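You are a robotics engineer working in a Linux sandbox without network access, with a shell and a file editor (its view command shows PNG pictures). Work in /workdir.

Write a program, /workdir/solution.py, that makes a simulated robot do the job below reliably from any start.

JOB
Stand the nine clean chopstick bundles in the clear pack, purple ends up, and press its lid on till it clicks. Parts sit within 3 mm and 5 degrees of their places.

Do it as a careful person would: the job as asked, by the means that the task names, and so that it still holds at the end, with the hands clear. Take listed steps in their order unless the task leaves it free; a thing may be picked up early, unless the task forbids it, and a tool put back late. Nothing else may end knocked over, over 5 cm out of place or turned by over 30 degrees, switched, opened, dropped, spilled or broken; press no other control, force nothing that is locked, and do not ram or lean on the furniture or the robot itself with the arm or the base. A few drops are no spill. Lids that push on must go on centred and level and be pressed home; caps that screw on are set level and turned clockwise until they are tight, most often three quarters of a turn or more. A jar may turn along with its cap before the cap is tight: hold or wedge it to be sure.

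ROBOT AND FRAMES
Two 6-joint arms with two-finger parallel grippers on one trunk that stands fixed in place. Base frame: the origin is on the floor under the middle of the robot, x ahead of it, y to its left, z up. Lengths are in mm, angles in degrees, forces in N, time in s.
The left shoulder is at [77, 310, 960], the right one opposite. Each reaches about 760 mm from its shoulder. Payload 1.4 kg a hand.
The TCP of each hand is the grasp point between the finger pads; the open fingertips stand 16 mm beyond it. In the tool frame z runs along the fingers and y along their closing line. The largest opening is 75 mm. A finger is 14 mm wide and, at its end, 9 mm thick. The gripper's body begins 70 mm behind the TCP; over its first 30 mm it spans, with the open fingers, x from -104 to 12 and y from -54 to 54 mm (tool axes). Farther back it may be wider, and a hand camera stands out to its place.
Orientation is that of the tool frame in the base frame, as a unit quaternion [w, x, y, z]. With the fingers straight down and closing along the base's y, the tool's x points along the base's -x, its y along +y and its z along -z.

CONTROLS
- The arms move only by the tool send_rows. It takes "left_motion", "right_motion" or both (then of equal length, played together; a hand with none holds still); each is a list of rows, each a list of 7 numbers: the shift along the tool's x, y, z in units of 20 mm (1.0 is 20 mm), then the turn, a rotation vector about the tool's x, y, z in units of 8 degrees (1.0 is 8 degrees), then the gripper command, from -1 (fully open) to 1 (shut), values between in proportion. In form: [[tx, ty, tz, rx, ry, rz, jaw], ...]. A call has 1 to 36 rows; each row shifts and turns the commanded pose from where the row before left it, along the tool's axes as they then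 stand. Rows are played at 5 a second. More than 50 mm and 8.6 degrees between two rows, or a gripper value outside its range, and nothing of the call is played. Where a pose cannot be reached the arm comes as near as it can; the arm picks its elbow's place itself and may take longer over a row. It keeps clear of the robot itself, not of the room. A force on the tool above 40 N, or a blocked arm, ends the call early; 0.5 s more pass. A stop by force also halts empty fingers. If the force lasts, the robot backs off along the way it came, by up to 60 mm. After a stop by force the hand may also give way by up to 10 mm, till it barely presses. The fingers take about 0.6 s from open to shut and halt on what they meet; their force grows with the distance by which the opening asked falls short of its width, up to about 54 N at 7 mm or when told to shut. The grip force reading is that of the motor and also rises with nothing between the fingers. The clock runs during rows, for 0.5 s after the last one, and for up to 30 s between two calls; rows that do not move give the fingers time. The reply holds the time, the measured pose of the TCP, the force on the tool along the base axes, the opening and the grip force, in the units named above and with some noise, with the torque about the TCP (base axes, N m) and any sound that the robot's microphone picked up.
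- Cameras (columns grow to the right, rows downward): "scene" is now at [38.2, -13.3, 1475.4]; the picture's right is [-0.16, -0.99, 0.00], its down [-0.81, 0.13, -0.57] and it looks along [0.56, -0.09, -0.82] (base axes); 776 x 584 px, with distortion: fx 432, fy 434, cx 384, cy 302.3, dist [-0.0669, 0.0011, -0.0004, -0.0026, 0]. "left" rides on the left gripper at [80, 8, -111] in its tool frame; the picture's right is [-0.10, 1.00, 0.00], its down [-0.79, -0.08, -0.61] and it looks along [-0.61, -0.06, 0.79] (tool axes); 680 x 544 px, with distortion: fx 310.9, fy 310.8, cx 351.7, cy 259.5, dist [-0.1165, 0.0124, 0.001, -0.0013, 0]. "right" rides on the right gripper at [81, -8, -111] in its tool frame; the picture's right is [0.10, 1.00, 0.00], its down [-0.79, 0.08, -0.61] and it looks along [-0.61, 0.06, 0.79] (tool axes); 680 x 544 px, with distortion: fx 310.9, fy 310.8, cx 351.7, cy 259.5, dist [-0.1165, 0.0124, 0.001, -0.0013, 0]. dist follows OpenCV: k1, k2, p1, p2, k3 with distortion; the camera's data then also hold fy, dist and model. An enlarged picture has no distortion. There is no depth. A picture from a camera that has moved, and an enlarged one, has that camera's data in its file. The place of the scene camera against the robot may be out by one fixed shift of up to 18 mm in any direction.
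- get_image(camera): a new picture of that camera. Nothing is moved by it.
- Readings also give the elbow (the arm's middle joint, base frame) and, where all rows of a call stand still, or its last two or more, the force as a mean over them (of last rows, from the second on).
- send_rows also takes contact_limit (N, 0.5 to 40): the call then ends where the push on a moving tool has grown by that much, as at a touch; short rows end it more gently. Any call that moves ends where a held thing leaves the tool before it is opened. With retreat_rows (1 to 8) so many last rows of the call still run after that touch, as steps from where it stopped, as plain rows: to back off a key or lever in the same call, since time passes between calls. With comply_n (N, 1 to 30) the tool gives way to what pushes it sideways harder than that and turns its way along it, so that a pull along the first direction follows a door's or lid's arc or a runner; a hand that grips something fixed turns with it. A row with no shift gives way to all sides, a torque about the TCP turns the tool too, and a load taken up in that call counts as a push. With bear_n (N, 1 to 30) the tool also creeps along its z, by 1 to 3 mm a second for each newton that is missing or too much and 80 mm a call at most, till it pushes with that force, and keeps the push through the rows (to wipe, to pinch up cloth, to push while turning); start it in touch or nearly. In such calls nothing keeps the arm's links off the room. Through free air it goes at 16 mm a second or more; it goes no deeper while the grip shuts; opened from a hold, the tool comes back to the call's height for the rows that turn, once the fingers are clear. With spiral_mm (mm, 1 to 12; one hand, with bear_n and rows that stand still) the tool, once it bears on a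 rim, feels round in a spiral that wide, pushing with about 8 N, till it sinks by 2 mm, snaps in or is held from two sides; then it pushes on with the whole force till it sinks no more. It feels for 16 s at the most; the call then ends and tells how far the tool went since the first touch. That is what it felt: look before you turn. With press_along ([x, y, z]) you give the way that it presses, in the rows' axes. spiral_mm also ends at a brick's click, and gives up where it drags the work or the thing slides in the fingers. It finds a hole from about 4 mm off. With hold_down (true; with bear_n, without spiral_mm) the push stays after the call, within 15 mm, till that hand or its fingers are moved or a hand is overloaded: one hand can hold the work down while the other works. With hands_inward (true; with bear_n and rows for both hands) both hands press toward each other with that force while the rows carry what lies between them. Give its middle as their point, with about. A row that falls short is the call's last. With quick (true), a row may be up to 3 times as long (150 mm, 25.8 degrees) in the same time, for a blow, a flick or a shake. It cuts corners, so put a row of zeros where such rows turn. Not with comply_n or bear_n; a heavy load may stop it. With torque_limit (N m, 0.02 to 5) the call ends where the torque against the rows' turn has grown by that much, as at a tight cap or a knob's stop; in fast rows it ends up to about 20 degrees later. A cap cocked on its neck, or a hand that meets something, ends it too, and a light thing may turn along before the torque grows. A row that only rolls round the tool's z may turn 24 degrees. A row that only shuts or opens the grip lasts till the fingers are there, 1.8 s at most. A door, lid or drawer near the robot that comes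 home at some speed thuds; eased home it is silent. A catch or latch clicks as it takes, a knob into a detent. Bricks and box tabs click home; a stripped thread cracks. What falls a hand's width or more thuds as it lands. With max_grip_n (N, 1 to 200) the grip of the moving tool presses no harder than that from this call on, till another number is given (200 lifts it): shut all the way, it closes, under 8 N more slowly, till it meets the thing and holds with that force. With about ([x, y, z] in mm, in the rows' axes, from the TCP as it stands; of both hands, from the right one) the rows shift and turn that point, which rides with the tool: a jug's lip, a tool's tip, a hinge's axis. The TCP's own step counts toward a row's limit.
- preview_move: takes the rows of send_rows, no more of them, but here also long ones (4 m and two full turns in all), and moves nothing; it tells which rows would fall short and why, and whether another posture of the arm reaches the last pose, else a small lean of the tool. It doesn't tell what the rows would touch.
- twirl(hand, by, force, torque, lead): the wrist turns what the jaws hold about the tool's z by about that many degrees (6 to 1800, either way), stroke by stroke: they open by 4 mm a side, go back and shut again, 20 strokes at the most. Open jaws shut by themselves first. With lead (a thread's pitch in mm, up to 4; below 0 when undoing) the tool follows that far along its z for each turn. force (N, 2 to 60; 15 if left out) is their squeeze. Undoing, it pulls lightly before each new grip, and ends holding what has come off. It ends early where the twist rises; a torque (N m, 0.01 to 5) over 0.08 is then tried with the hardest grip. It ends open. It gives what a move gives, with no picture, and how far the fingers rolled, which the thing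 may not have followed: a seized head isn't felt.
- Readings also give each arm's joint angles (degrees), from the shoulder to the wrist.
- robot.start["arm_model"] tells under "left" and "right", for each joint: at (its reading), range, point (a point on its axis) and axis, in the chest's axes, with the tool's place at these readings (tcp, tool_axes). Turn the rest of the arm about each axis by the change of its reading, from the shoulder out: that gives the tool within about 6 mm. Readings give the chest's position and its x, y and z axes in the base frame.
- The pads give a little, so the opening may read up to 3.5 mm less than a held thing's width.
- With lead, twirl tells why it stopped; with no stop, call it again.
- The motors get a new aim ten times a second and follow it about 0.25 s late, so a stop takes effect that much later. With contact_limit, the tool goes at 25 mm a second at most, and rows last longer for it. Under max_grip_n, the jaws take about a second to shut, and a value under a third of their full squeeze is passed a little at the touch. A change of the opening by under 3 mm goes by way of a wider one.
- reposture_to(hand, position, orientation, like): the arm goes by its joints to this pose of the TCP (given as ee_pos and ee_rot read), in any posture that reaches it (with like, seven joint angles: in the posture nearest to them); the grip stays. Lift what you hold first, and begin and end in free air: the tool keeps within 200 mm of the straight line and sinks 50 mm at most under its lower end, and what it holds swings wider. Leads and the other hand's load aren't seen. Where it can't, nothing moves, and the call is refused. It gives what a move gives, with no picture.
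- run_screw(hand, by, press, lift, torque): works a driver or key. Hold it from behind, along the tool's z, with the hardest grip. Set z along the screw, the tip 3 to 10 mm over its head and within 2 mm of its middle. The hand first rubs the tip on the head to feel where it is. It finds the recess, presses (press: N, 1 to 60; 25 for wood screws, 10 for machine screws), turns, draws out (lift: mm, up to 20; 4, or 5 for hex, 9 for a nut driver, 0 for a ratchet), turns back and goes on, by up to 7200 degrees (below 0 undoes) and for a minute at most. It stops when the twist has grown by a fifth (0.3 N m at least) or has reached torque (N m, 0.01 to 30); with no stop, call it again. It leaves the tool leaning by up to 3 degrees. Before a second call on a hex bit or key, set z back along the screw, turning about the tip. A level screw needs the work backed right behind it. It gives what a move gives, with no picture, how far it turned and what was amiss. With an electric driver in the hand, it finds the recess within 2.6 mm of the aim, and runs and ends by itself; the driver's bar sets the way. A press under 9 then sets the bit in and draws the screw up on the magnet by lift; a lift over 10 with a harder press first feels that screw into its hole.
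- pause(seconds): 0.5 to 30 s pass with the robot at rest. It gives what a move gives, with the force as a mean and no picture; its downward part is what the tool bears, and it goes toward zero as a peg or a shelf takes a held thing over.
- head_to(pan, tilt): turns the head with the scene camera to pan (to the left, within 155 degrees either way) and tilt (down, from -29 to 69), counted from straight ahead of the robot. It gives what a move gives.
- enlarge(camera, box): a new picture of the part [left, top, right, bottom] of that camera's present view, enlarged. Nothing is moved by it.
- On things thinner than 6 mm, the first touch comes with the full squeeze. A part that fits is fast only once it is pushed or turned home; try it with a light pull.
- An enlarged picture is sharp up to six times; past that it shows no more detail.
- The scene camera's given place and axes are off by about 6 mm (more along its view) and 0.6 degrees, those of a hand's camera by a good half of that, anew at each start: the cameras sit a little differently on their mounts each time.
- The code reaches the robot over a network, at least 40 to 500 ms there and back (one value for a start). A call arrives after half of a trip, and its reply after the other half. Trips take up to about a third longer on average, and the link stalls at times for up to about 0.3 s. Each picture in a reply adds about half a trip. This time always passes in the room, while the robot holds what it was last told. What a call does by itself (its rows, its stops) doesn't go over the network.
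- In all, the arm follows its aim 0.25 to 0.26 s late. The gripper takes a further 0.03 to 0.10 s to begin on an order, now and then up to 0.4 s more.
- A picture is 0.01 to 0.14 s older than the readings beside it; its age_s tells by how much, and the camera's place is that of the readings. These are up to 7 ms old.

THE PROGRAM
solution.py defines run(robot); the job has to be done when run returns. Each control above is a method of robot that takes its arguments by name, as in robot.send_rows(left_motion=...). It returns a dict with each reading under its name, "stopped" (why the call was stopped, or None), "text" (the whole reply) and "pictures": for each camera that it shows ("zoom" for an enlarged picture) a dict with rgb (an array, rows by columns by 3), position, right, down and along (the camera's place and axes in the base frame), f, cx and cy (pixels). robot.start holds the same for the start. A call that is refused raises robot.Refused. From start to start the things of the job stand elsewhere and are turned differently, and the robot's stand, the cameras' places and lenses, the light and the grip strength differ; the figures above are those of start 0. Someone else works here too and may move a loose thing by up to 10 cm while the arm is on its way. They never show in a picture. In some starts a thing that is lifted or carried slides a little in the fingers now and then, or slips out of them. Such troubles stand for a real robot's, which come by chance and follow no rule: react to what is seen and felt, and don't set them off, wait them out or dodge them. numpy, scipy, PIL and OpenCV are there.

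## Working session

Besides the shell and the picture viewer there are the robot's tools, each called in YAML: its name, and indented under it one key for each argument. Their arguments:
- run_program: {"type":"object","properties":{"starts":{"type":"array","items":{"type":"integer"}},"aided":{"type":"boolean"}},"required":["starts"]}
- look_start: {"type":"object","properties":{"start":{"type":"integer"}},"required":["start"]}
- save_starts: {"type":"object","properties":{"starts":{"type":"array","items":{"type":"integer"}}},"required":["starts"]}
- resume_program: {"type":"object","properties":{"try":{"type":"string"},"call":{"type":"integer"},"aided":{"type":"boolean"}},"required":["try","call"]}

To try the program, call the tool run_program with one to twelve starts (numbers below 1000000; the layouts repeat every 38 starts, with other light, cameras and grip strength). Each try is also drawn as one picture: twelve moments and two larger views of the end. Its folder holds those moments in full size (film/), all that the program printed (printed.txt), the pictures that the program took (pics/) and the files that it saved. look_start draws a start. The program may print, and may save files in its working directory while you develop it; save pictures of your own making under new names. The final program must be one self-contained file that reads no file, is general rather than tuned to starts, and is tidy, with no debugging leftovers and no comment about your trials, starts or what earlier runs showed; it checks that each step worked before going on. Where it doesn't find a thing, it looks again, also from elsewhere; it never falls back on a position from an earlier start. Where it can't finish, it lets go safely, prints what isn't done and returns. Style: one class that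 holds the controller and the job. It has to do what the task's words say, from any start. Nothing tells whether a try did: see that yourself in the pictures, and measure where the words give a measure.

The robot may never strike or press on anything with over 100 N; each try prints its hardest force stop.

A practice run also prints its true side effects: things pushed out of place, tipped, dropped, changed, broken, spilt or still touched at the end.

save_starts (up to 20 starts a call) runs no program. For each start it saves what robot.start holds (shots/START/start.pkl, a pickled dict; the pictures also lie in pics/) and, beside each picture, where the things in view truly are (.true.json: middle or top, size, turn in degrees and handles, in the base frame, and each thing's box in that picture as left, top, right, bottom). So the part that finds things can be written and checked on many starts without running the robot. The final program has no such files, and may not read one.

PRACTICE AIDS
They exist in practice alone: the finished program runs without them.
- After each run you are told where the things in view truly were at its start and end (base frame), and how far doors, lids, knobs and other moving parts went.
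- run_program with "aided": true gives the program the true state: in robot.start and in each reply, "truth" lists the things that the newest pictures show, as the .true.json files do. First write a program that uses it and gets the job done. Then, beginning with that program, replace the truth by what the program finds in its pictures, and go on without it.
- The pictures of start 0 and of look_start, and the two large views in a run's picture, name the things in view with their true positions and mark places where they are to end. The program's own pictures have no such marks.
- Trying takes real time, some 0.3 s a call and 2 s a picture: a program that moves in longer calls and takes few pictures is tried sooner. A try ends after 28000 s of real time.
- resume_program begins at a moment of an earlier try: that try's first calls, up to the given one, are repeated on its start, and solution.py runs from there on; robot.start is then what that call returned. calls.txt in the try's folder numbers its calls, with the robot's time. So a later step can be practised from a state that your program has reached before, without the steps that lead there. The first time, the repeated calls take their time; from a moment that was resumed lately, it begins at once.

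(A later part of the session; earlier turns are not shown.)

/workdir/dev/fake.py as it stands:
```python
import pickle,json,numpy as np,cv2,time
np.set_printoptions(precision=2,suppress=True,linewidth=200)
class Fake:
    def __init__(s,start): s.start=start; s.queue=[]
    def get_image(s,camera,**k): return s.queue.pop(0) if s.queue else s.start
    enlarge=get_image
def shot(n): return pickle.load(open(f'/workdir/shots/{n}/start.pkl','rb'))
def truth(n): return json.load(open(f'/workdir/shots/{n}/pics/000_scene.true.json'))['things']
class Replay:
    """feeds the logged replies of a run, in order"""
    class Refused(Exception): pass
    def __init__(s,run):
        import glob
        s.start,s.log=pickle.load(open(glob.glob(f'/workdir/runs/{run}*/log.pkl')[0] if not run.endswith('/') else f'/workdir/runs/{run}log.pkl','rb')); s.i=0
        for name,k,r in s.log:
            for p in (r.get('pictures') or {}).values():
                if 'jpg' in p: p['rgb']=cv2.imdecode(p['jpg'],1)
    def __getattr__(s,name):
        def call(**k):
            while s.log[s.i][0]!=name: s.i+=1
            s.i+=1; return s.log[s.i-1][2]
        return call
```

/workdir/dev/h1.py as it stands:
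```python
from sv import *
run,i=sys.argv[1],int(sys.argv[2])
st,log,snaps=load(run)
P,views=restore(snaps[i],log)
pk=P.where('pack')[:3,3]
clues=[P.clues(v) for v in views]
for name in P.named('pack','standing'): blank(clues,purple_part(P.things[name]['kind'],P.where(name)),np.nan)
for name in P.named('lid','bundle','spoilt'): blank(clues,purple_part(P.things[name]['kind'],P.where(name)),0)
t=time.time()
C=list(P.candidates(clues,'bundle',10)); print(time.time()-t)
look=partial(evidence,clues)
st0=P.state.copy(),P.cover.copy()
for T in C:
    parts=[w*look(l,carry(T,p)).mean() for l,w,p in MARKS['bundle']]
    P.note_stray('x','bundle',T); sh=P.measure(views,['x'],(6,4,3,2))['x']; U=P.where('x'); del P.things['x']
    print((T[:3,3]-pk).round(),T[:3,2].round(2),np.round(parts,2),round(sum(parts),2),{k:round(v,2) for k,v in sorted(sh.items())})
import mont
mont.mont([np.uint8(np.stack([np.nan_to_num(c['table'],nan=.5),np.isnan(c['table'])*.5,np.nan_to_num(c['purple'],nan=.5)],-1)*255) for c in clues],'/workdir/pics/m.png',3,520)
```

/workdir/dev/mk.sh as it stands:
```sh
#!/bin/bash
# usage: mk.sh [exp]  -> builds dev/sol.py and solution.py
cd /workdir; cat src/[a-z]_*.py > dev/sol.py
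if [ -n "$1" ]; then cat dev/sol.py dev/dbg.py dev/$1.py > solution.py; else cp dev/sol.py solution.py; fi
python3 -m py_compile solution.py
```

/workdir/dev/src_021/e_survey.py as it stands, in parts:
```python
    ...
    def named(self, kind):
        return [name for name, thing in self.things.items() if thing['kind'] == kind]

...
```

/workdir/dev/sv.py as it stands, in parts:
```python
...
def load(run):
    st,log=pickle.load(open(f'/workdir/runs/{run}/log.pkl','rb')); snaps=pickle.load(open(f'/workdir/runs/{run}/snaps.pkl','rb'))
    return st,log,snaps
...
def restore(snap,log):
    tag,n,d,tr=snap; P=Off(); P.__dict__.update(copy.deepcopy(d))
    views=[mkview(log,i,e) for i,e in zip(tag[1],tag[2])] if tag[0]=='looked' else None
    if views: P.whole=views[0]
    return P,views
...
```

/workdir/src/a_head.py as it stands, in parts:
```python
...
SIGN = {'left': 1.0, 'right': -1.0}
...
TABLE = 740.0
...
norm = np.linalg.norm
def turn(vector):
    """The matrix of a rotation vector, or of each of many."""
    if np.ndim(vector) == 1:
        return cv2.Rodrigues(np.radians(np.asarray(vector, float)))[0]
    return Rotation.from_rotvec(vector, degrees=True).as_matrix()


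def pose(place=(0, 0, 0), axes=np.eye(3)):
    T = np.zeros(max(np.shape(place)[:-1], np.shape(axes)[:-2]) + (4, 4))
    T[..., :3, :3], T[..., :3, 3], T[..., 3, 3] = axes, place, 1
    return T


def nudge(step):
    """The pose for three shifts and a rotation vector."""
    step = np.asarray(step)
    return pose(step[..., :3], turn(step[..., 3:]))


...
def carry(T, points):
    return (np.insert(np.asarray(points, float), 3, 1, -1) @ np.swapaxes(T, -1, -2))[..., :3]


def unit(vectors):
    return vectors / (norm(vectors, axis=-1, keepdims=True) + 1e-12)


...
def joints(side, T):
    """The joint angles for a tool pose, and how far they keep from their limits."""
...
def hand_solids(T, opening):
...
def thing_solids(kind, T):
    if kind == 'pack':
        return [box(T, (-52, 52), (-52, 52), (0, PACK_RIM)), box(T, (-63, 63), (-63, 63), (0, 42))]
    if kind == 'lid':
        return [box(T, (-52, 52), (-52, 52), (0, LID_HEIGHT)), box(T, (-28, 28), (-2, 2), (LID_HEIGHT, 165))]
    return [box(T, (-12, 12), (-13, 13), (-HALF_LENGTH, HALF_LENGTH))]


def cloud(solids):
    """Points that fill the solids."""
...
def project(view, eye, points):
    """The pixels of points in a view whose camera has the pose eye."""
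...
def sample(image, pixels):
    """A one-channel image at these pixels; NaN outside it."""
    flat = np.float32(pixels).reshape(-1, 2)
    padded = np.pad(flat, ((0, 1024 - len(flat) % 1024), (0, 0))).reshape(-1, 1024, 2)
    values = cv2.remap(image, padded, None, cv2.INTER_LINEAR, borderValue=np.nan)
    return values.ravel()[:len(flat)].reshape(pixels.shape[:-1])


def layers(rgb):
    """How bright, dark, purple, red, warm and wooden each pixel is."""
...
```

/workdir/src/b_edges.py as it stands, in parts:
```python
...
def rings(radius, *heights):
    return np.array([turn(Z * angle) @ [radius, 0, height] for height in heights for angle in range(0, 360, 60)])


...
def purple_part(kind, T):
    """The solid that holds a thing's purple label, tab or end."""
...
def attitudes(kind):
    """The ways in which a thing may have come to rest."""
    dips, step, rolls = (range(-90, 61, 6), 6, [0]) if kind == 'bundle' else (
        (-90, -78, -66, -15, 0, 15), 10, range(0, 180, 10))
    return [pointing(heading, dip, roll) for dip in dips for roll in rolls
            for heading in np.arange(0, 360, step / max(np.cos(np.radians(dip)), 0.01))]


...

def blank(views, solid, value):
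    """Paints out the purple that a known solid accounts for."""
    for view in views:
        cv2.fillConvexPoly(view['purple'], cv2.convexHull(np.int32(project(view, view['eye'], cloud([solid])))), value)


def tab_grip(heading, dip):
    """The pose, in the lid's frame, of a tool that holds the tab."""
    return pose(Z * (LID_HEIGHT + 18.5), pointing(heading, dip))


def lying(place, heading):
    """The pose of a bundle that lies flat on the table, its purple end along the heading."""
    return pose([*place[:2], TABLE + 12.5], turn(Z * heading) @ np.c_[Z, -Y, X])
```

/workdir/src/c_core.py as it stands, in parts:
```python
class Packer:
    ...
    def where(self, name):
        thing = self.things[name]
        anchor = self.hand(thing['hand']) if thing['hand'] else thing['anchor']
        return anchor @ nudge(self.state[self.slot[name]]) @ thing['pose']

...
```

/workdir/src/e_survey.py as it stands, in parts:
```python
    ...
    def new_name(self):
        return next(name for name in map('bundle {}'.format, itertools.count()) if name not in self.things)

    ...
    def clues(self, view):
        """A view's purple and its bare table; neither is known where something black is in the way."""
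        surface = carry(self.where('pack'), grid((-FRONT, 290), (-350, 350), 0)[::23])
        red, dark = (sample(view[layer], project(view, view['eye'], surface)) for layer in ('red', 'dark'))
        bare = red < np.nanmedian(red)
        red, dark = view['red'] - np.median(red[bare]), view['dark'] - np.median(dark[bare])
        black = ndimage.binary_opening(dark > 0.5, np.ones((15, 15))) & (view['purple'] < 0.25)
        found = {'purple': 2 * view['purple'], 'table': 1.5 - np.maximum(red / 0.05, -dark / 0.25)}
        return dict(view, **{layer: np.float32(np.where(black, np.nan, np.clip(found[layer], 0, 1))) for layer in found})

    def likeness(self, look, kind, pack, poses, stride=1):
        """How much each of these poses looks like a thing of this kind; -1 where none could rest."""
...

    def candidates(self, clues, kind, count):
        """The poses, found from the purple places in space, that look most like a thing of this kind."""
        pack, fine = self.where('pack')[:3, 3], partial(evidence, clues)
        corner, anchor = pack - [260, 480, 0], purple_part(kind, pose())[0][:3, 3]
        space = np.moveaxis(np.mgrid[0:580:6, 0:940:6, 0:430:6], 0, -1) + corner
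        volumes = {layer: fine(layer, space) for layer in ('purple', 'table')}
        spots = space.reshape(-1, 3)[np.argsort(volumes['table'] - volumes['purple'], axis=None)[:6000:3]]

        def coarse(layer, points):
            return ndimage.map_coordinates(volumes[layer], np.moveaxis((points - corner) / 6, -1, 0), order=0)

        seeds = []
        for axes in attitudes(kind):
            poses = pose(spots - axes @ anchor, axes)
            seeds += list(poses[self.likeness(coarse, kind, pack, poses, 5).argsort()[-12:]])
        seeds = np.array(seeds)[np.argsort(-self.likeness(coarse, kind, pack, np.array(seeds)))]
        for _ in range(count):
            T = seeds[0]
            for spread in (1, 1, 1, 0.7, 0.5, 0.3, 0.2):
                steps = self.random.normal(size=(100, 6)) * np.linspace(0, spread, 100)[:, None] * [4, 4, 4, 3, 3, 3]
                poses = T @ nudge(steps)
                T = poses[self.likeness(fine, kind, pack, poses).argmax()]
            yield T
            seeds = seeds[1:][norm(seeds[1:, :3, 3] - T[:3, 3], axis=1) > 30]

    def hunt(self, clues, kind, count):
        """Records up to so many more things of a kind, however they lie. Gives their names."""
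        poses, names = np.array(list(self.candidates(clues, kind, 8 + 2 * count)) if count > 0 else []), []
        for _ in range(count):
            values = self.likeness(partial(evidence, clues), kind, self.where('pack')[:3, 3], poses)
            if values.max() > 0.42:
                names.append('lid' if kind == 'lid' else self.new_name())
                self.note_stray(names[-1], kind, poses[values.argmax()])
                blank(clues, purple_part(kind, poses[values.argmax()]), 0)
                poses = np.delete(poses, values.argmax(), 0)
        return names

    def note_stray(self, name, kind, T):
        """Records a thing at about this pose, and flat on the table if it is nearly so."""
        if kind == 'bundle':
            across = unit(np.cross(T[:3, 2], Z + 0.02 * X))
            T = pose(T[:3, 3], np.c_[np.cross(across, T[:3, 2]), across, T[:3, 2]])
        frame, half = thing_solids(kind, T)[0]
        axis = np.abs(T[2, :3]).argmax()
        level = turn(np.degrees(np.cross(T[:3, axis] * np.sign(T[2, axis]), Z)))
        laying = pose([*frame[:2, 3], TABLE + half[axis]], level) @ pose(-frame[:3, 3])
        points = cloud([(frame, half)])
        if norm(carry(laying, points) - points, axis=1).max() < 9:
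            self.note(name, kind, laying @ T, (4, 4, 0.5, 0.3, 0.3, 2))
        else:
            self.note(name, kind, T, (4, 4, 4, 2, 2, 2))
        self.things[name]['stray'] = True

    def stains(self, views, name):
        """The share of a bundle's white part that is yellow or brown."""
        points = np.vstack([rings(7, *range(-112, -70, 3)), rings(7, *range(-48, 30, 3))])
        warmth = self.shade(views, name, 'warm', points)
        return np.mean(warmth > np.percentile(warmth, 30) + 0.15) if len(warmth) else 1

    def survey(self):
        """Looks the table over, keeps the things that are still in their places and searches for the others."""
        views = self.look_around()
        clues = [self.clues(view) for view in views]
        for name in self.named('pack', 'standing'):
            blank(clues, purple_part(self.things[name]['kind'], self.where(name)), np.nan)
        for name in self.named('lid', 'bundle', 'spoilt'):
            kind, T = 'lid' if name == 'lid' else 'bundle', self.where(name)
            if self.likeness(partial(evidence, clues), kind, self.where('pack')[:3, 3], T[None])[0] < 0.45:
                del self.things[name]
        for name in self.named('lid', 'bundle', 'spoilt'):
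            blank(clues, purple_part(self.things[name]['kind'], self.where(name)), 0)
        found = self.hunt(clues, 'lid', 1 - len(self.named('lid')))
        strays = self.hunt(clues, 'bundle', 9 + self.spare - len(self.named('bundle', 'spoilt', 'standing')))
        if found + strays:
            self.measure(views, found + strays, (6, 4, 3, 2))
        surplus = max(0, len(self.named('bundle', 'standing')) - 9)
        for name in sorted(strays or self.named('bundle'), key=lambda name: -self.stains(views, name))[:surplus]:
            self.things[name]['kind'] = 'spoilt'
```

View /workdir/pics/m.png

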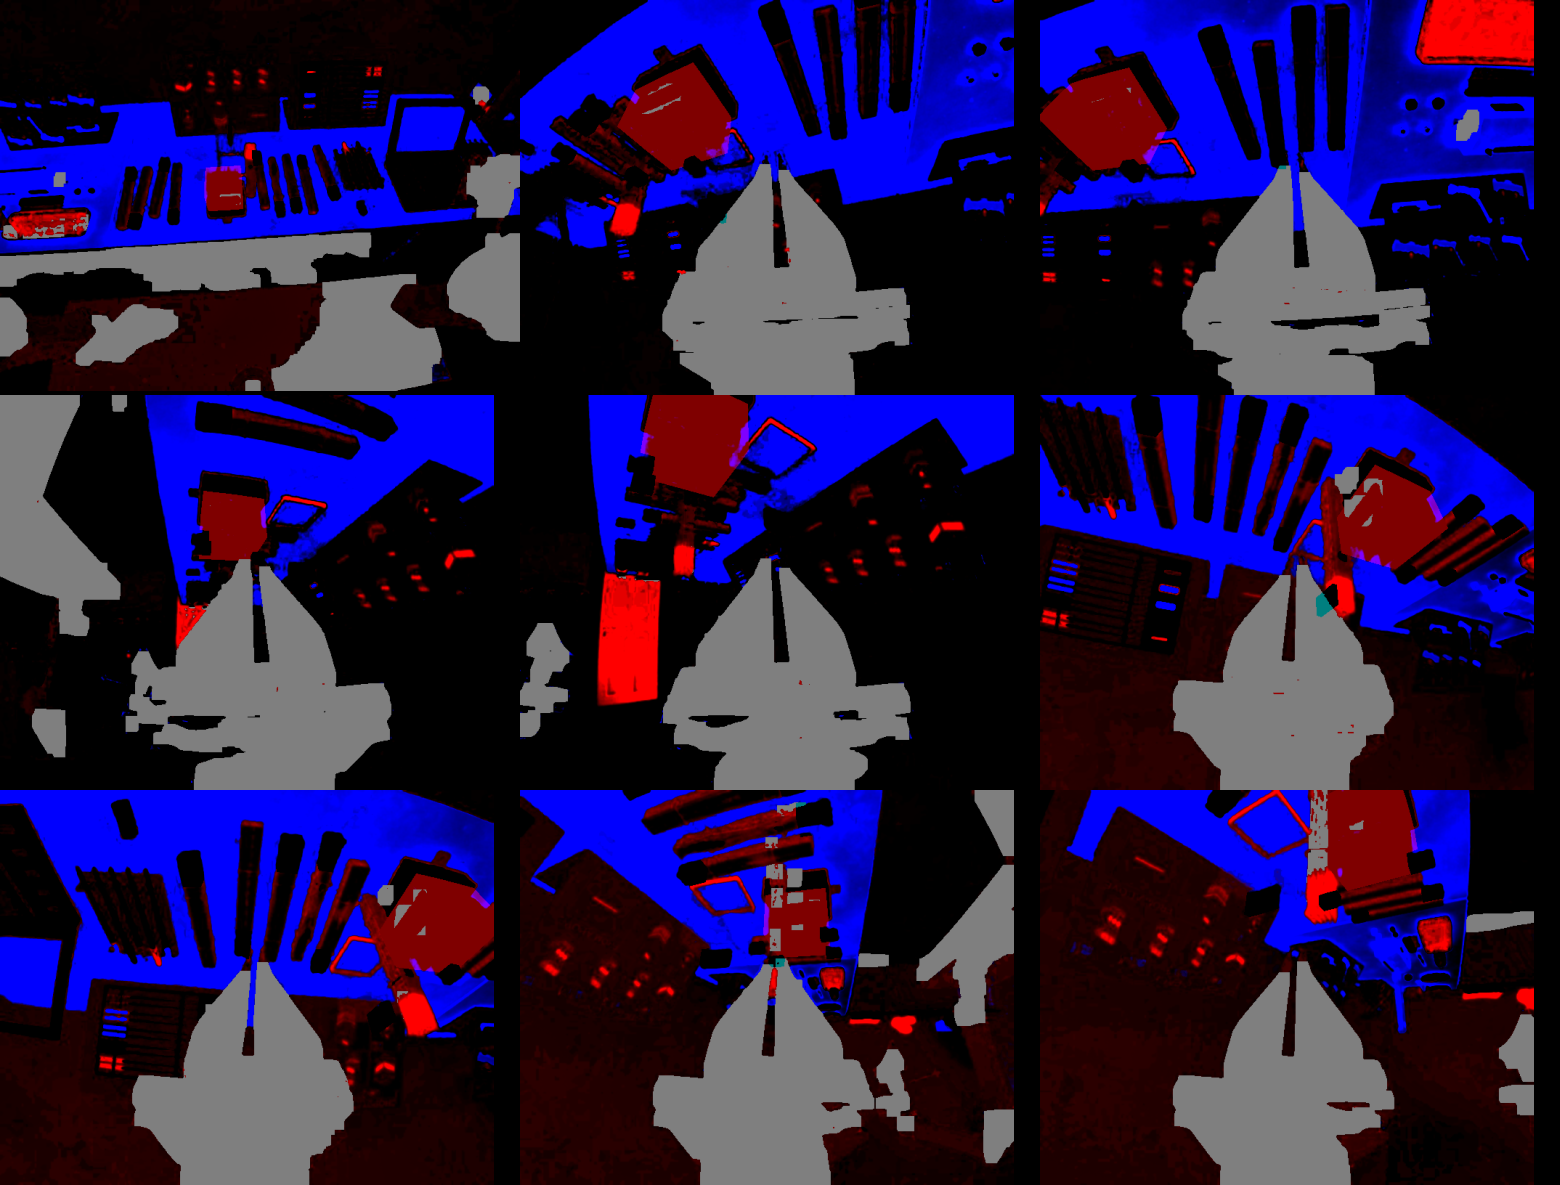

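```bash
cd /workdir/dev; export OMP_NUM_THREADS=1 OPENBLAS_NUM_THREADS=1; cat > reach.py <<'E'
from sv import *
def reach(x,y,h,tilts,leans,alongs,twists=(0,)):
    T=lying([x,y],h)
    G=np.array([pose(axes=turn(X*tw)@turn(Z*lean))@pose([8,0,0],np.c_[way*Z,way*Y,-X]@turn(Y*-tilt)) for way in(1,-1) for tilt in tilts for lean in leans for tw in twists])
    G=(pose(np.outer(alongs,Z))[:,None]@G).reshape(-1,4,4)
    return max(np.minimum(joints(s,T@G)[1],joints(s,pose(Z*60)@T@G)[1]).max() for s in SIGN)>4
for title,args in (('now',((0,10,20,28,36),(0,7,-7,14,-14),range(-100,101,20))),('tilt60',((0,10,20,28,36,48,60),(0,7,-7,14,-14),range(-110,111,20))),
   ('tilt60 lean25',((0,10,20,28,36,48,60),(0,12,-12,25,-25),range(-110,111,20))),('tilt55 twist30',((0,20,36,55),(0,14,-14),range(-110,111,44),(0,30,-30))),('tilt55 twist45',((0,20,36,55),(0,14,-14),range(-110,111,44),(0,25,-25,45,-45)))):
    print(title)
    for x in range(780,559,-30):
        print(x,' '.join('%2d'%sum(reach(x,y,h,*args) for h in range(0,180,15)) for y in range(0,451,50)))
E
python3 reach.py
```

```text
now
780  0  0  0  0  4  4  5  4  4  0
750  0  2  5  5  6  6  7  6  6  5
720  7  6  7  7  8  8  7  8  8  7
690  9  9  8  9  8  9  9  9  8  9
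660 11 11 10  9 10 10 11 10 10  9
630 12 12 12 11 12 12 12 12 12 11
600 12 12 12 12 12 12 12 12 12 12
570 12 12 12 12 12 12 12 12 12 12
tilt60
780  7  8  7  7  6  7  7  7  6  7
750  9  9  9  8  8  8  7  8  8  7
720 11 10  9  9  8  8  9  8  8  8
690 11 11 11 10 10  9  9  9  9  9
660 11 11 11 11 11 10 11 10 10  9
630 12 12 12 12 12 12 12 12 12 11
600 12 12 12 12 12 12 12 12 12 12
570 12 12 12 12 12 12 12 12 12 12
tilt60 lean25
780  9  9  8  7  8  8  7  8  8  7
750  9 10  9  8  8  9  9  9  8  8
720 11 11 11 10 10 10  9 10 10  9
690 11 11 11 11 10 11 11 11 10 10
660 12 12 12 12 12 12 12 12 12 12
630 12 12 12 12 12 12 12 12 12 12
600 12 12 12 12 12 12 12 12 12 12
570 12 12 12 12 12 12 12 12 12 12
tilt55 twist30
780  9  8  7  8  8  9  9  9  8  8
750 11 10  9  9 10 10  9 10 10  9
720 11 12 12 11 11 12 12 12 11 11
690 12 12 12 12 12 12 12 12 12 12
660 12 12 12 12 12 12 12 12 12 12
630 12 12 12 12 12 12 12 12 12 12
600 12 12 12 12 12 12 12 12 12 12
570 12 12 12 12 12 12 12 12 12 12
tilt55 twist45
780  9  8  9  9 10 10  9 10 10  9
750 11 10  9 10 10 11 11 11 10 10
720 12 12 12 12 12 12 12 12 12 12
690 12 12 12 12 12 12 12 12 12 12
660 12 12 12 12 12 12 12 12 12 12
630 12 12 12 12 12 12 12 12 12 12
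600 12 12 12 12 12 12 12 12 12 12
570 12 12 12 12 12 12 12 12 12 12
```

```bash
cd /workdir/dev; export OMP_NUM_THREADS=1 OPENBLAS_NUM_THREADS=1; cat > reach.py <<'E'
from sv import *
body=cloud(hand_solids(pose(),60)[:3])
def reach(x,y,h,tilts,leans,alongs,twists=(0,)):
    T=lying([x,y],h)
    G=np.array([pose(axes=turn(X*tw)@turn(Z*lean))@pose([8,0,0],np.c_[way*Z,way*Y,-X]@turn(Y*-tilt)) for way in(1,-1) for tilt in tilts for lean in leans for tw in twists])
    G=G[carry(T@G,body)[...,2].min(1)>TABLE+6]
    G=(pose(np.outer(alongs,Z))[:,None]@G).reshape(-1,4,4)
    return max(np.minimum(joints(s,T@G)[1],joints(s,pose(Z*60)@T@G)[1]).max() for s in ['left'])>4
for title,args in (('now',((0,10,20,28,36),(0,7,-7,14,-14),range(-100,101,20))),
   ('lean22',((0,10,20,28,36,44),(0,12,-12,22,-22),range(-100,101,20))),('twist25',((0,20,36,44),(0,14,-14),range(-100,101,40),(0,25,-25))),('twist45',((0,20,36,44),(0,14,-14),range(-100,101,40),(0,25,-25,45,-45))),('twist45 lean22',((0,20,36,44),(0,14,-14,22,-22),range(-100,101,40),(0,25,-25,45,-45)))):
    print(title)
    for x in range(780,559,-30):
        print(x,' '.join('%2d'%sum(reach(x,y,h,*args) for h in range(0,180,15)) for y in range(-100,351,50)))
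E
python3 reach.py
```

```text
now
780  0  0  0  0  0  0  4  4  5  4
750  0  0  0  2  5  5  6  6  7  6
720  0  0  4  6  7  7  8  8  7  8
690  0  5  6  7  8  9  8  9  9  9
660  5  7  7  8  9  9 10 10 11 10
630  6  7  9 10 10 11 12 12 12 12
600  8  9  9 10 12 12 12 12 12 12
570  8  9 11 12 12 12 12 12 12 12
lean22
780  0  0  0  5  5  6  6  7  7  7
750  0  1  6  6  7  7  8  8  9  8
720  2  5  7  8  8  9  9  9  9  9
690  6  7  8  8  9  9 10 10 11 10
660  7  8  9 10 10 11 12 12 12 12
630  8  9 10 11 12 12 12 12 12 12
600  8 10 11 12 12 12 12 12 12 12
570 10 11 12 12 12 12 12 12 12 12
twist25
780  0  0  0  3  5  6  6  7  7  7
750  0  0  4  6  7  8  8  9  9  9
720  0  5  7  8  9  9 10 10  9 10
690  5  7  8 10 10 11 12 12 12 12
660  7  9  9 10 12 12 12 12 12 12
630  8  9 11 12 12 12 12 12 12 12
600 10 11 12 12 12 12 12 12 12 12
570 10 12 12 12 12 12 12 12 12 12
twist45
780  0  0  0  3  5  6  6  7  7  7
750  0  0  4  6  7  9 10 10  9 10
720  0  5  7  8  9 11 10 12 11 12
690  5  7  9 10 11 12 12 12 12 12
660  7  9 11 12 12 12 12 12 12 12
630  9 11 12 12 12 12 12 12 12 12
600 10 12 12 12 12 12 12 12 12 12
570 12 12 12 12 12 12 12 12 12 12
twist45 lean22
780  0  0  2  5  7  7  8  8  9  8
750  0  3  6  8  9 10 10 11 11 11
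720  3  6  8 10 11 12 12 12 12 12
690  7  9 10 12 12 12 12 12 12 12
660  8 11 12 12 12 12 12 12 12 12
630 10 12 12 12 12 12 12 12 12 12
600 12 12 12 12 12 12 12 12 12 12
570 12 12 12 12 12 12 12 12 12 12
```

```bash
cd /workdir; python3 - <<'E'
s=open('src/b_edges.py').read()
s=s.replace('''def blank(views, solid, value):''','''def streaks(image):
    """The direction of the lines at each pixel, as the cosine and sine of its double; less where they are faint."""
    down, across = np.gradient(image)
    cosine, sine, strength = (cv2.GaussianBlur(product, (0, 0), 1.5) for product in (
        down ** 2 - across ** 2, -2 * down * across, down ** 2 + across ** 2))
    return {'cosine': cosine / (strength + 3e-4), 'sine': sine / (strength + 3e-4)}


def grain(views, poses):
    """How well the lines in the views run along bundles at these poses."""
    points, values = carry(poses, rings(11, *range(-110, 111, 20))), []
    for view in views:
        pixels = project(view, view['eye'], points)
        x, y = np.moveaxis(unit(project(view, view['eye'], points + poses[:, None, :3, 2]) - pixels), -1, 0)
        values.append(sample(view['cosine'], pixels) * (x * x - y * y) + sample(view['sine'], pixels) * 2 * x * y)
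    return np.mean(np.nansum(values, 0) / (1 + np.isfinite(values).sum(0)), 1)


def blank(views, solid, value):''')
open('src/b_edges.py','w').write(s)
s=open('src/e_survey.py').read()
s=s.replace("found = {'purple': 2 * view['purple'], 'table': 1.5 - np.maximum(red / 0.05, -dark / 0.25)}\n        return dict(view, **{layer: np.float32(np.where(black, np.nan, np.clip(found[layer], 0, 1))) for layer in found})",
"found = dict(streaks(dark), purple=np.clip(2 * view['purple'], 0, 1),\n                     table=np.clip(1.5 - np.maximum(red / 0.05, -dark / 0.25), 0, 1))\n        return dict(view, **{layer: np.float32(np.where(black, np.nan, found[layer])) for layer in found})")
open('src/e_survey.py','w').write(s)
E
dev/mk.sh; cd dev; export OMP_NUM_THREADS=1 OPENBLAS_NUM_THREADS=1
sed -i "s/round(sum(parts),2),{k:round(v,2) for k,v in sorted(sh.items())})/round(sum(parts),2),'grain',grain(clues,T[None]),[round(float(v),2) for k,v in sorted(sh.items())])/" h1.py; python3 h1.py 027_start7 2 & python3 h1.py 027_start0 6; wait
```

```text
13.98334550857544
[  67. -117.   31.] [ 0.32  0.94 -0.11] [ 0.61 -0.01 -0.02 -0.02  0.11  0.1 ] 0.77 grain [0.2] [0.53, 0.93, 0.55]
[ 49. -13. 107.] [ 0.49 -0.11 -0.87] [ 0.63 -0.05 -0.05 -0.09  0.06  0.03] 0.53 grain [0.12] [0.31, 0.33, 0.15]
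[ 36. -42.  99.] [ 0.62  0.16 -0.77] [ 0.67 -0.11 -0.1  -0.1   0.08  0.02] 0.46 grain [-0.04] [0.42, 0.28, 0.15]
[  61. -110.   51.] [ 0.39  0.86 -0.32] [ 0.64 -0.04 -0.04 -0.06  0.11  0.06] 0.67 grain [0.21] [0.47, 0.9, 0.44]
[ 50.  14. 102.] [ 0.45 -0.45 -0.77] [ 0.56 -0.03 -0.04 -0.15  0.13  0.03] 0.49 grain [0.08] [0.37, 0.26, 0.24]
[ 16. -48.  57.] [ 0.86  0.3  -0.42] [ 0.64 -0.07 -0.07 -0.23  0.11  0.13] 0.51 grain [0.06] [0.37, 0.06, 0.09]
[ 37. 312.  27.] [-1.    0.01 -0.01] [ 0.27 -0.05 -0.01 -0.1   0.12  0.14] 0.37 grain [0.47] [0.34, 0.56, 0.07]
[ 35. -69.  80.] [ 0.62  0.49 -0.61] [ 0.68 -0.22 -0.11 -0.08  0.09  0.05] 0.41 grain [0.09] [0.48, 0.11, 0.15]
[ 53. -96.  71.] [ 0.47  0.71 -0.52] [ 0.68 -0.16 -0.09 -0.13  0.12  0.06] 0.48 grain [0.16] [0.42, 0.23, 0.21]
[  9. -40. 122.] [ 0.71 -0.08 -0.69] [ 0.45 -0.02 -0.02 -0.19  0.11  0.08] 0.39 grain [0.01] [0.23, 0.12, 0.15]
12.949848651885986
[-22. 520.  63.] [-0.52 -0.83  0.21] [ 0.65 -0.32 -0.04 -0.12  0.09  0.05] 0.31 grain [0.05] [0.28, 0.09, 0.11]
[ 22. -81. 114.] [-0.    0.02  1.  ] [ 0.78 -0.13 -0.02 -0.    0.08  0.05] 0.76 grain [0.33] [0.28, 0.47, 0.33]
[-128.  520.   58.] [ 0.55 -0.8   0.24] [ 0.66 -0.19 -0.09 -0.17  0.09  0.02] 0.31 grain [-0.12] [0.2, 0.31, 0.04]
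[  -8. -105.  123.] [0.28 0.26 0.92] [ 0.76 -0.07 -0.   -0.09  0.08  0.11] 0.79 grain [0.11] [0.23, 0.42, 0.12]
[-13. -66. 120.] [ 0.35 -0.16  0.92] [ 0.73 -0.05 -0.01 -0.05  0.06  0.09] 0.78 grain [0.05] [0.25, 0.31, 0.12]
[-60. 541.  58.] [-0.05 -0.98  0.19] [ 0.69 -0.34 -0.09 -0.    0.01  0.02] 0.29 grain [-0.08] [0.41, 0.34, 0.08]
[ -7. 512.  64.] [-0.62 -0.76  0.2 ] [ 0.66 -0.29 -0.05 -0.41  0.16  0.09] 0.17 grain [-0.15] [0.3, 0.12, 0.17]
[-92. 540.  70.] [ 0.21 -0.97  0.11] [ 0.69 -0.31 -0.09 -0.06  0.06  0.05] 0.34 grain [-0.08] [0.28, 0.47, 0.06]
[-92. 539.  59.] [ 0.2  -0.96  0.18] [ 0.69 -0.32 -0.09 -0.1   0.06  0.05] 0.29 grain [-0.13] [0.4, 0.34, 0.1]
[ 15. 494.  67.] [-0.83 -0.55  0.11] [ 0.66 -0.25 -0.02 -0.76  0.29  0.1 ] 0.01 grain [-0.07] [0.2, 0.38, 0.13]
```

```bash
cd /workdir; python3 - <<'E'
s=open('src/b_edges.py').read()
i=s.index('def blank('); j=s.index('def tab_grip')
s=s[:i]+'''def blank(views, solid, **values):
    """Paints over what a known solid accounts for in these layers."""
    for view, layer in itertools.product(views, values):
        outline = cv2.convexHull(np.int32(project(view, view['eye'], cloud([solid]))))
        cv2.fillConvexPoly(view[layer], outline, values[layer])


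'''+s[j:]
open('src/b_edges.py','w').write(s)
s=open('src/e_survey.py').read()
i=s.index('    def candidates('); j=s.index('    def note_stray')
s=s[:i]+'''    def candidates(self, clues, kind, count):
        """The poses, found from the purple places in space, that look most like a thing of this kind."""
        pack, fine = self.where('pack')[:3, 3], partial(evidence, clues)
        corner, anchor = pack - [260, 450, 0], purple_part(kind, pose())[0][:3, 3]
        space = np.moveaxis(np.mgrid[0:580:6, 0:880:6, 0:430:6], 0, -1) + corner
        volumes = {layer: fine(layer, space) for layer in ('purple', 'table')}
        spots = space.reshape(-1, 3)[np.argsort(volumes['table'] - volumes['purple'], axis=None)[:6000:3]]

        def coarse(layer, points):
            return ndimage.map_coordinates(volumes[layer], np.moveaxis((points - corner) / 6, -1, 0), order=0)

        def worth(poses):
            return self.likeness(fine, kind, pack, poses) + (grain(clues, poses) if kind == 'bundle' else 0)

        seeds = []
        for axes in attitudes(kind):
            poses = pose(spots - axes @ anchor, axes)
            seeds += list(poses[self.likeness(coarse, kind, pack, poses, 5).argsort()[-12:]])
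        seeds = np.array(seeds)[np.argsort(-self.likeness(coarse, kind, pack, np.array(seeds)))[:6000]]
        seeds = seeds[np.argsort(-worth(seeds))]
        for _ in range(count):
            T = seeds[0]
            for spread in (1, 1, 1, 0.7, 0.5, 0.3, 0.2):
                steps = self.random.normal(size=(100, 6)) * np.linspace(0, spread, 100)[:, None] * [4, 4, 4, 3, 3, 3]
                poses = T @ nudge(steps)
                T = poses[worth(poses).argmax()]
            yield T
            seeds = seeds[1:][norm(seeds[1:, :3, 3] - T[:3, 3], axis=1) > 30]

    def hunt(self, clues, kind, count):
        """Records up to so many more things of a kind, however they lie. Gives their names."""
        poses, names = np.array(list(self.candidates(clues, kind, 8 + 2 * count)) if count > 0 else []), []
        for _ in range(count):
            values = self.likeness(partial(evidence, clues), kind, self.where('pack')[:3, 3], poses)
            if values.max() > 0.42:
                best = np.argmax((values > 0.42) * (1 + values + (grain(clues, poses) if kind == 'bundle' else 0)))
                names.append('lid' if kind == 'lid' else self.new_name())
                self.note_stray(names[-1], kind, poses[best])
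                self.explain(clues, names[-1])
                poses = np.delete(poses, best, 0)
        return names

    def explain(self, clues, name):
        """Takes the clues away that a known thing accounts for."""
        kind, T = self.things[name]['kind'], self.where(name)
        blank(clues, purple_part(kind, T), purple=np.nan if kind in ('pack', 'standing') else 0)
        if kind != 'lid':
            blank(clues, thing_solids(kind, T)[0], cosine=np.nan, sine=np.nan)

'''+s[j:]
s=s.replace("blank(clues, purple_part(self.things[name]['kind'], self.where(name)), np.nan)","self.explain(clues, name)").replace("blank(clues, purple_part(self.things[name]['kind'], self.where(name)), 0)","self.explain(clues, name)")
open('src/e_survey.py','w').write(s)
E
dev/mk.sh; cd dev; cat > h2.py <<'E'
from sv import *
from multiprocessing import Pool
import glob
def cases(run):
    st,log,snaps=load(run); out=[]; last=None
    for i,s in enumerate(snaps):
        if s[0][0]=='looked' and i:
            tr=sorted({tuple(t['centre']) for n in s[0][1] for t in log[n-1][2].get('truth',[]) if t['name'] in('chopstick bundle','clear lid')})
            if tr!=last or not tr: out.append((run,i))
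            last=tr
    return out
def one(a):
    run,i=a; st,log,snaps=load(run); P,views=restore(snaps[i],log); P.look_around=lambda:views; o=[]
    tr={tuple(t['centre']):t for v in views for t in v['truth'] or []}
    tp=[t['centre'] for e in log for t in e[2].get('truth') or [] if t['name']=='clear pack']
    pk=P.where('pack')[:3,3]; off=np.r_[pk[:2]-tp[0][:2],0] if tp else 0*pk
    old={n:id(t) for n,t in P.things.items()}; keep=dict(P.things); cand=P.candidates
    def cands(clues,kind,count):
        C=np.array(list(cand(clues,kind,count))); v=P.likeness(partial(evidence,clues),kind,pk,C); g=grain(clues,C)*(kind!='lid'); k=np.argsort(-v-g)[:3]
        o.append('   %s cands '%kind+' | '.join('%s %.2f%+.2f'%((C[j,:3,3]-pk).round().astype(int).tolist(),v[j],g[j]) for j in k)); return C
    P.candidates=cands; t0=time.time(); P.survey()
    for n in P.named('lid','bundle','spoilt'):
        if id(P.things[n])!=old.get(n):
            T=thing_solids(P.things[n]['kind'],P.where(n))[0][0]; c=T[:3,3]-off+(T[:3,2]*16 if n=='lid' else 0); z=T[:3,2]
            t=min(tr.values(),key=lambda t:norm(c-t['centre'])) if tr else dict(centre=c,name='',tilt=0,yaw=0)
            o.append('  %s %s %s err %s tilt %d/%d yaw %d/%d'%(P.things[n]['kind'],t['name'][:3],(T[:3,3]-pk).round(),(c-t['centre']).round(),np.degrees(np.arccos(z[2])),t['tilt'],(np.degrees(np.arctan2(z[1],z[0]))+90)%180,t['yaw']%180)+(' stains %.2f'%P.stains(views,n) if n!='lid' else ''))
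    print(run,i,'call',snaps[i][1],'%.0fs'%(time.time()-t0),len(P.named('bundle','standing')),'lid' in P.things,'\n'+'\n'.join(o),flush=True)
if __name__=='__main__':
    A=[]
    for a in sys.argv[1:]:
        if ':' in a: A.append((a.split(':')[0],int(a.split(':')[1])))
        else: A+=[c for r in sorted(glob.glob('/workdir/runs/'+a+'*')) for c in cases(r.split('/')[-1])]
    Pool(2).map(one,A,1)
E
export OMP_NUM_THREADS=1 OPENBLAS_NUM_THREADS=1; time python3 h2.py 027
```

```text
027_start0 4 call 203 28s 9 True 
   bundle cands [120, 152, 15] 0.89+0.48 | [117, 154, 38] 0.62+0.37 | [117, 139, 25] 0.46+0.41
  bundle cho [118. 153.  12.] err [-1.  1.  0.] tilt 89/90 yaw 73/72 stains 0.02
027_start0 6 call 362 27s 9 True 
   bundle cands [66, -118, 31] 0.76+0.28 | [61, -113, 48] 0.69+0.34 | [57, -106, 59] 0.60+0.33
  bundle cho [  65. -120.   31.] err [1. 1. 1.] tilt 99/100 yaw 160/162 stains 0.04
027_start0 2 call 114 60s 9 True 
   lid cands [159, 20, -1] 0.83-0.00 | [150, 8, 6] 0.53-0.00 | [168, 45, 4] 0.48-0.00
   bundle cands [185, -122, 16] 0.62+0.47 | [352, -159, 78] 0.42+0.32 | [111, -457, 43] 0.26+0.44
  lid cle [159.  20.  66.] err [-0.  1.  0.] tilt 0/0 yaw 159/158
  bundle cho [ 184. -121.   12.] err [-0.  2. -1.] tilt 90/90 yaw 77/161 stains 0.12
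027_start0 8 call 430 26s 9 True 
   bundle cands [49, 300, 6] 0.91+0.37 | [46, 299, 27] 0.81+0.34 | [43, 289, 37] 0.72+0.30
  bundle cho [ 45. 299.  12.] err [-1.  0.  0.] tilt 89/90 yaw 88/88 stains 0.18
027_start0 10 call 545 26s 9 True 
   bundle cands [114, -242, 14] 0.99+0.35 | [113, -240, 29] 0.81+0.29 | [111, -248, 20] 0.75+0.32
  bundle cho [ 111. -242.   12.] err [ 2. -0.  0.] tilt 90/90 yaw 89/89 stains 0.08
027_start0 12 call 722 25s 9 False 
   lid cands [-128, 5, 258] 0.16-0.00 | [-120, -23, 256] 0.10-0.00 | [-24, -6, 242] 0.09+0.00
027_start21 4 call 195 26s 9 True 
   bundle cands [51, 215, 18] 0.85+0.53 | [44, 215, 19] 0.82+0.46 | [42, 212, 19] 0.77+0.42
  bundle cho [ 47. 214.  12.] err [-2.  0.  0.] tilt 89/90 yaw 93/92 stains 0.05
027_start21 2 call 161 56s 9 True 
   lid cands [236, -1, 0] 0.68-0.00 | [217, -20, 5] 0.45-0.00 | [185, 11, 15] 0.39-0.00
   bundle cands [198, 110, 13] 0.94+0.55 | [181, 124, 36] 0.83+0.50 | [169, 130, 48] 0.77+0.49
  lid cle [238.  -1.  66.] err [ 2.  3. -0.] tilt 0/0 yaw 163/139
  bundle cho [194. 112.  12.] err [1. 2. 0.] tilt 90/90 yaw 127/127 stains 0.14
027_start21 6 call 293 25s 9 True 
   bundle cands [114, -1, 211] 0.51+0.46 | [111, -33, 213] 0.49+0.44 | [118, 29, 214] 0.53+0.39
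  bundle cho [109.  -3. 213.] err [ 1.  7. -0.] tilt 54/54 yaw 88/85 stains 0.17
027_start21 10 call 578 2s 9 True 

027_start21 8 call 382 25s 9 True 
   bundle cands [-96, 28, 14] 1.00+0.58 | [-97, 29, 29] 0.82+0.52 | [-100, 16, 14] 0.68+0.51
  bundle cho [-96.  30.  11.] err [ 0. -2. -1.] tilt 90/90 yaw 163/160 stains 0.09
027_start33 2 call 109 25s 9 True 
   bundle cands [198, 178, 23] 0.80+0.60 | [184, 185, 37] 0.72+0.55 | [177, 193, 45] 0.65+0.51
  bundle cho [199. 177.  18.] err [-4.  1.  6.] tilt 91/90 yaw 161/162 stains 0.06
027_start33 4 call 339 24s 9 True 
   bundle cands [-44, 252, 11] 0.84+0.58 | [-49, 250, 24] 0.75+0.51 | [6, 331, 18] 0.71+0.17
  bundle cho [-43. 254.  12.] err [-2.  0. -1.] tilt 90/90 yaw 31/31 stains 0.43
027_start33 6 call 424 27s 9 True 
   bundle cands [34, 102, 19] 0.77+0.49 | [46, 94, 9] 0.59+0.44 | [33, 108, 33] 0.52+0.42
  bundle cho [34. 99. 13.] err [-2.  1. -0.] tilt 90/90 yaw 100/104 stains 0.09
027_start33 10 call 618 3s 9 True 

027_start33 8 call 553 27s 9 True 
   bundle cands [29, 106, 17] 0.82+0.51 | [25, 115, 32] 0.53+0.45 | [37, 123, 42] 0.41+0.42
  bundle cho [ 28. 105.  12.] err [-1.  0. -1.] tilt 90/90 yaw 101/88 stains 0.17
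027_start7 2 call 76 23s 9 True 
   bundle cands [21, -81, 114] 0.75+0.36 | [-6, -111, 123] 0.77+0.21 | [-13, -72, 120] 0.76+0.14
  bundle cho [ 22. -83. 120.] err [-0.  2. -0.] tilt 0/0 yaw 109/82 stains 0.07
027_start7 10 call 202 22s 9 True 
   bundle cands [75, -70, 112] 0.81+0.52 | [88, -66, 105] 0.72+0.43 | [94, -51, 104] 0.65+0.41
  bundle cho [ 80. -69. 110.] err [-2.  0. -0.] tilt 30/31 yaw 105/93 stains 0.00
real	4m6.357s
user	7m25.866s
sys	0m18.393s
```

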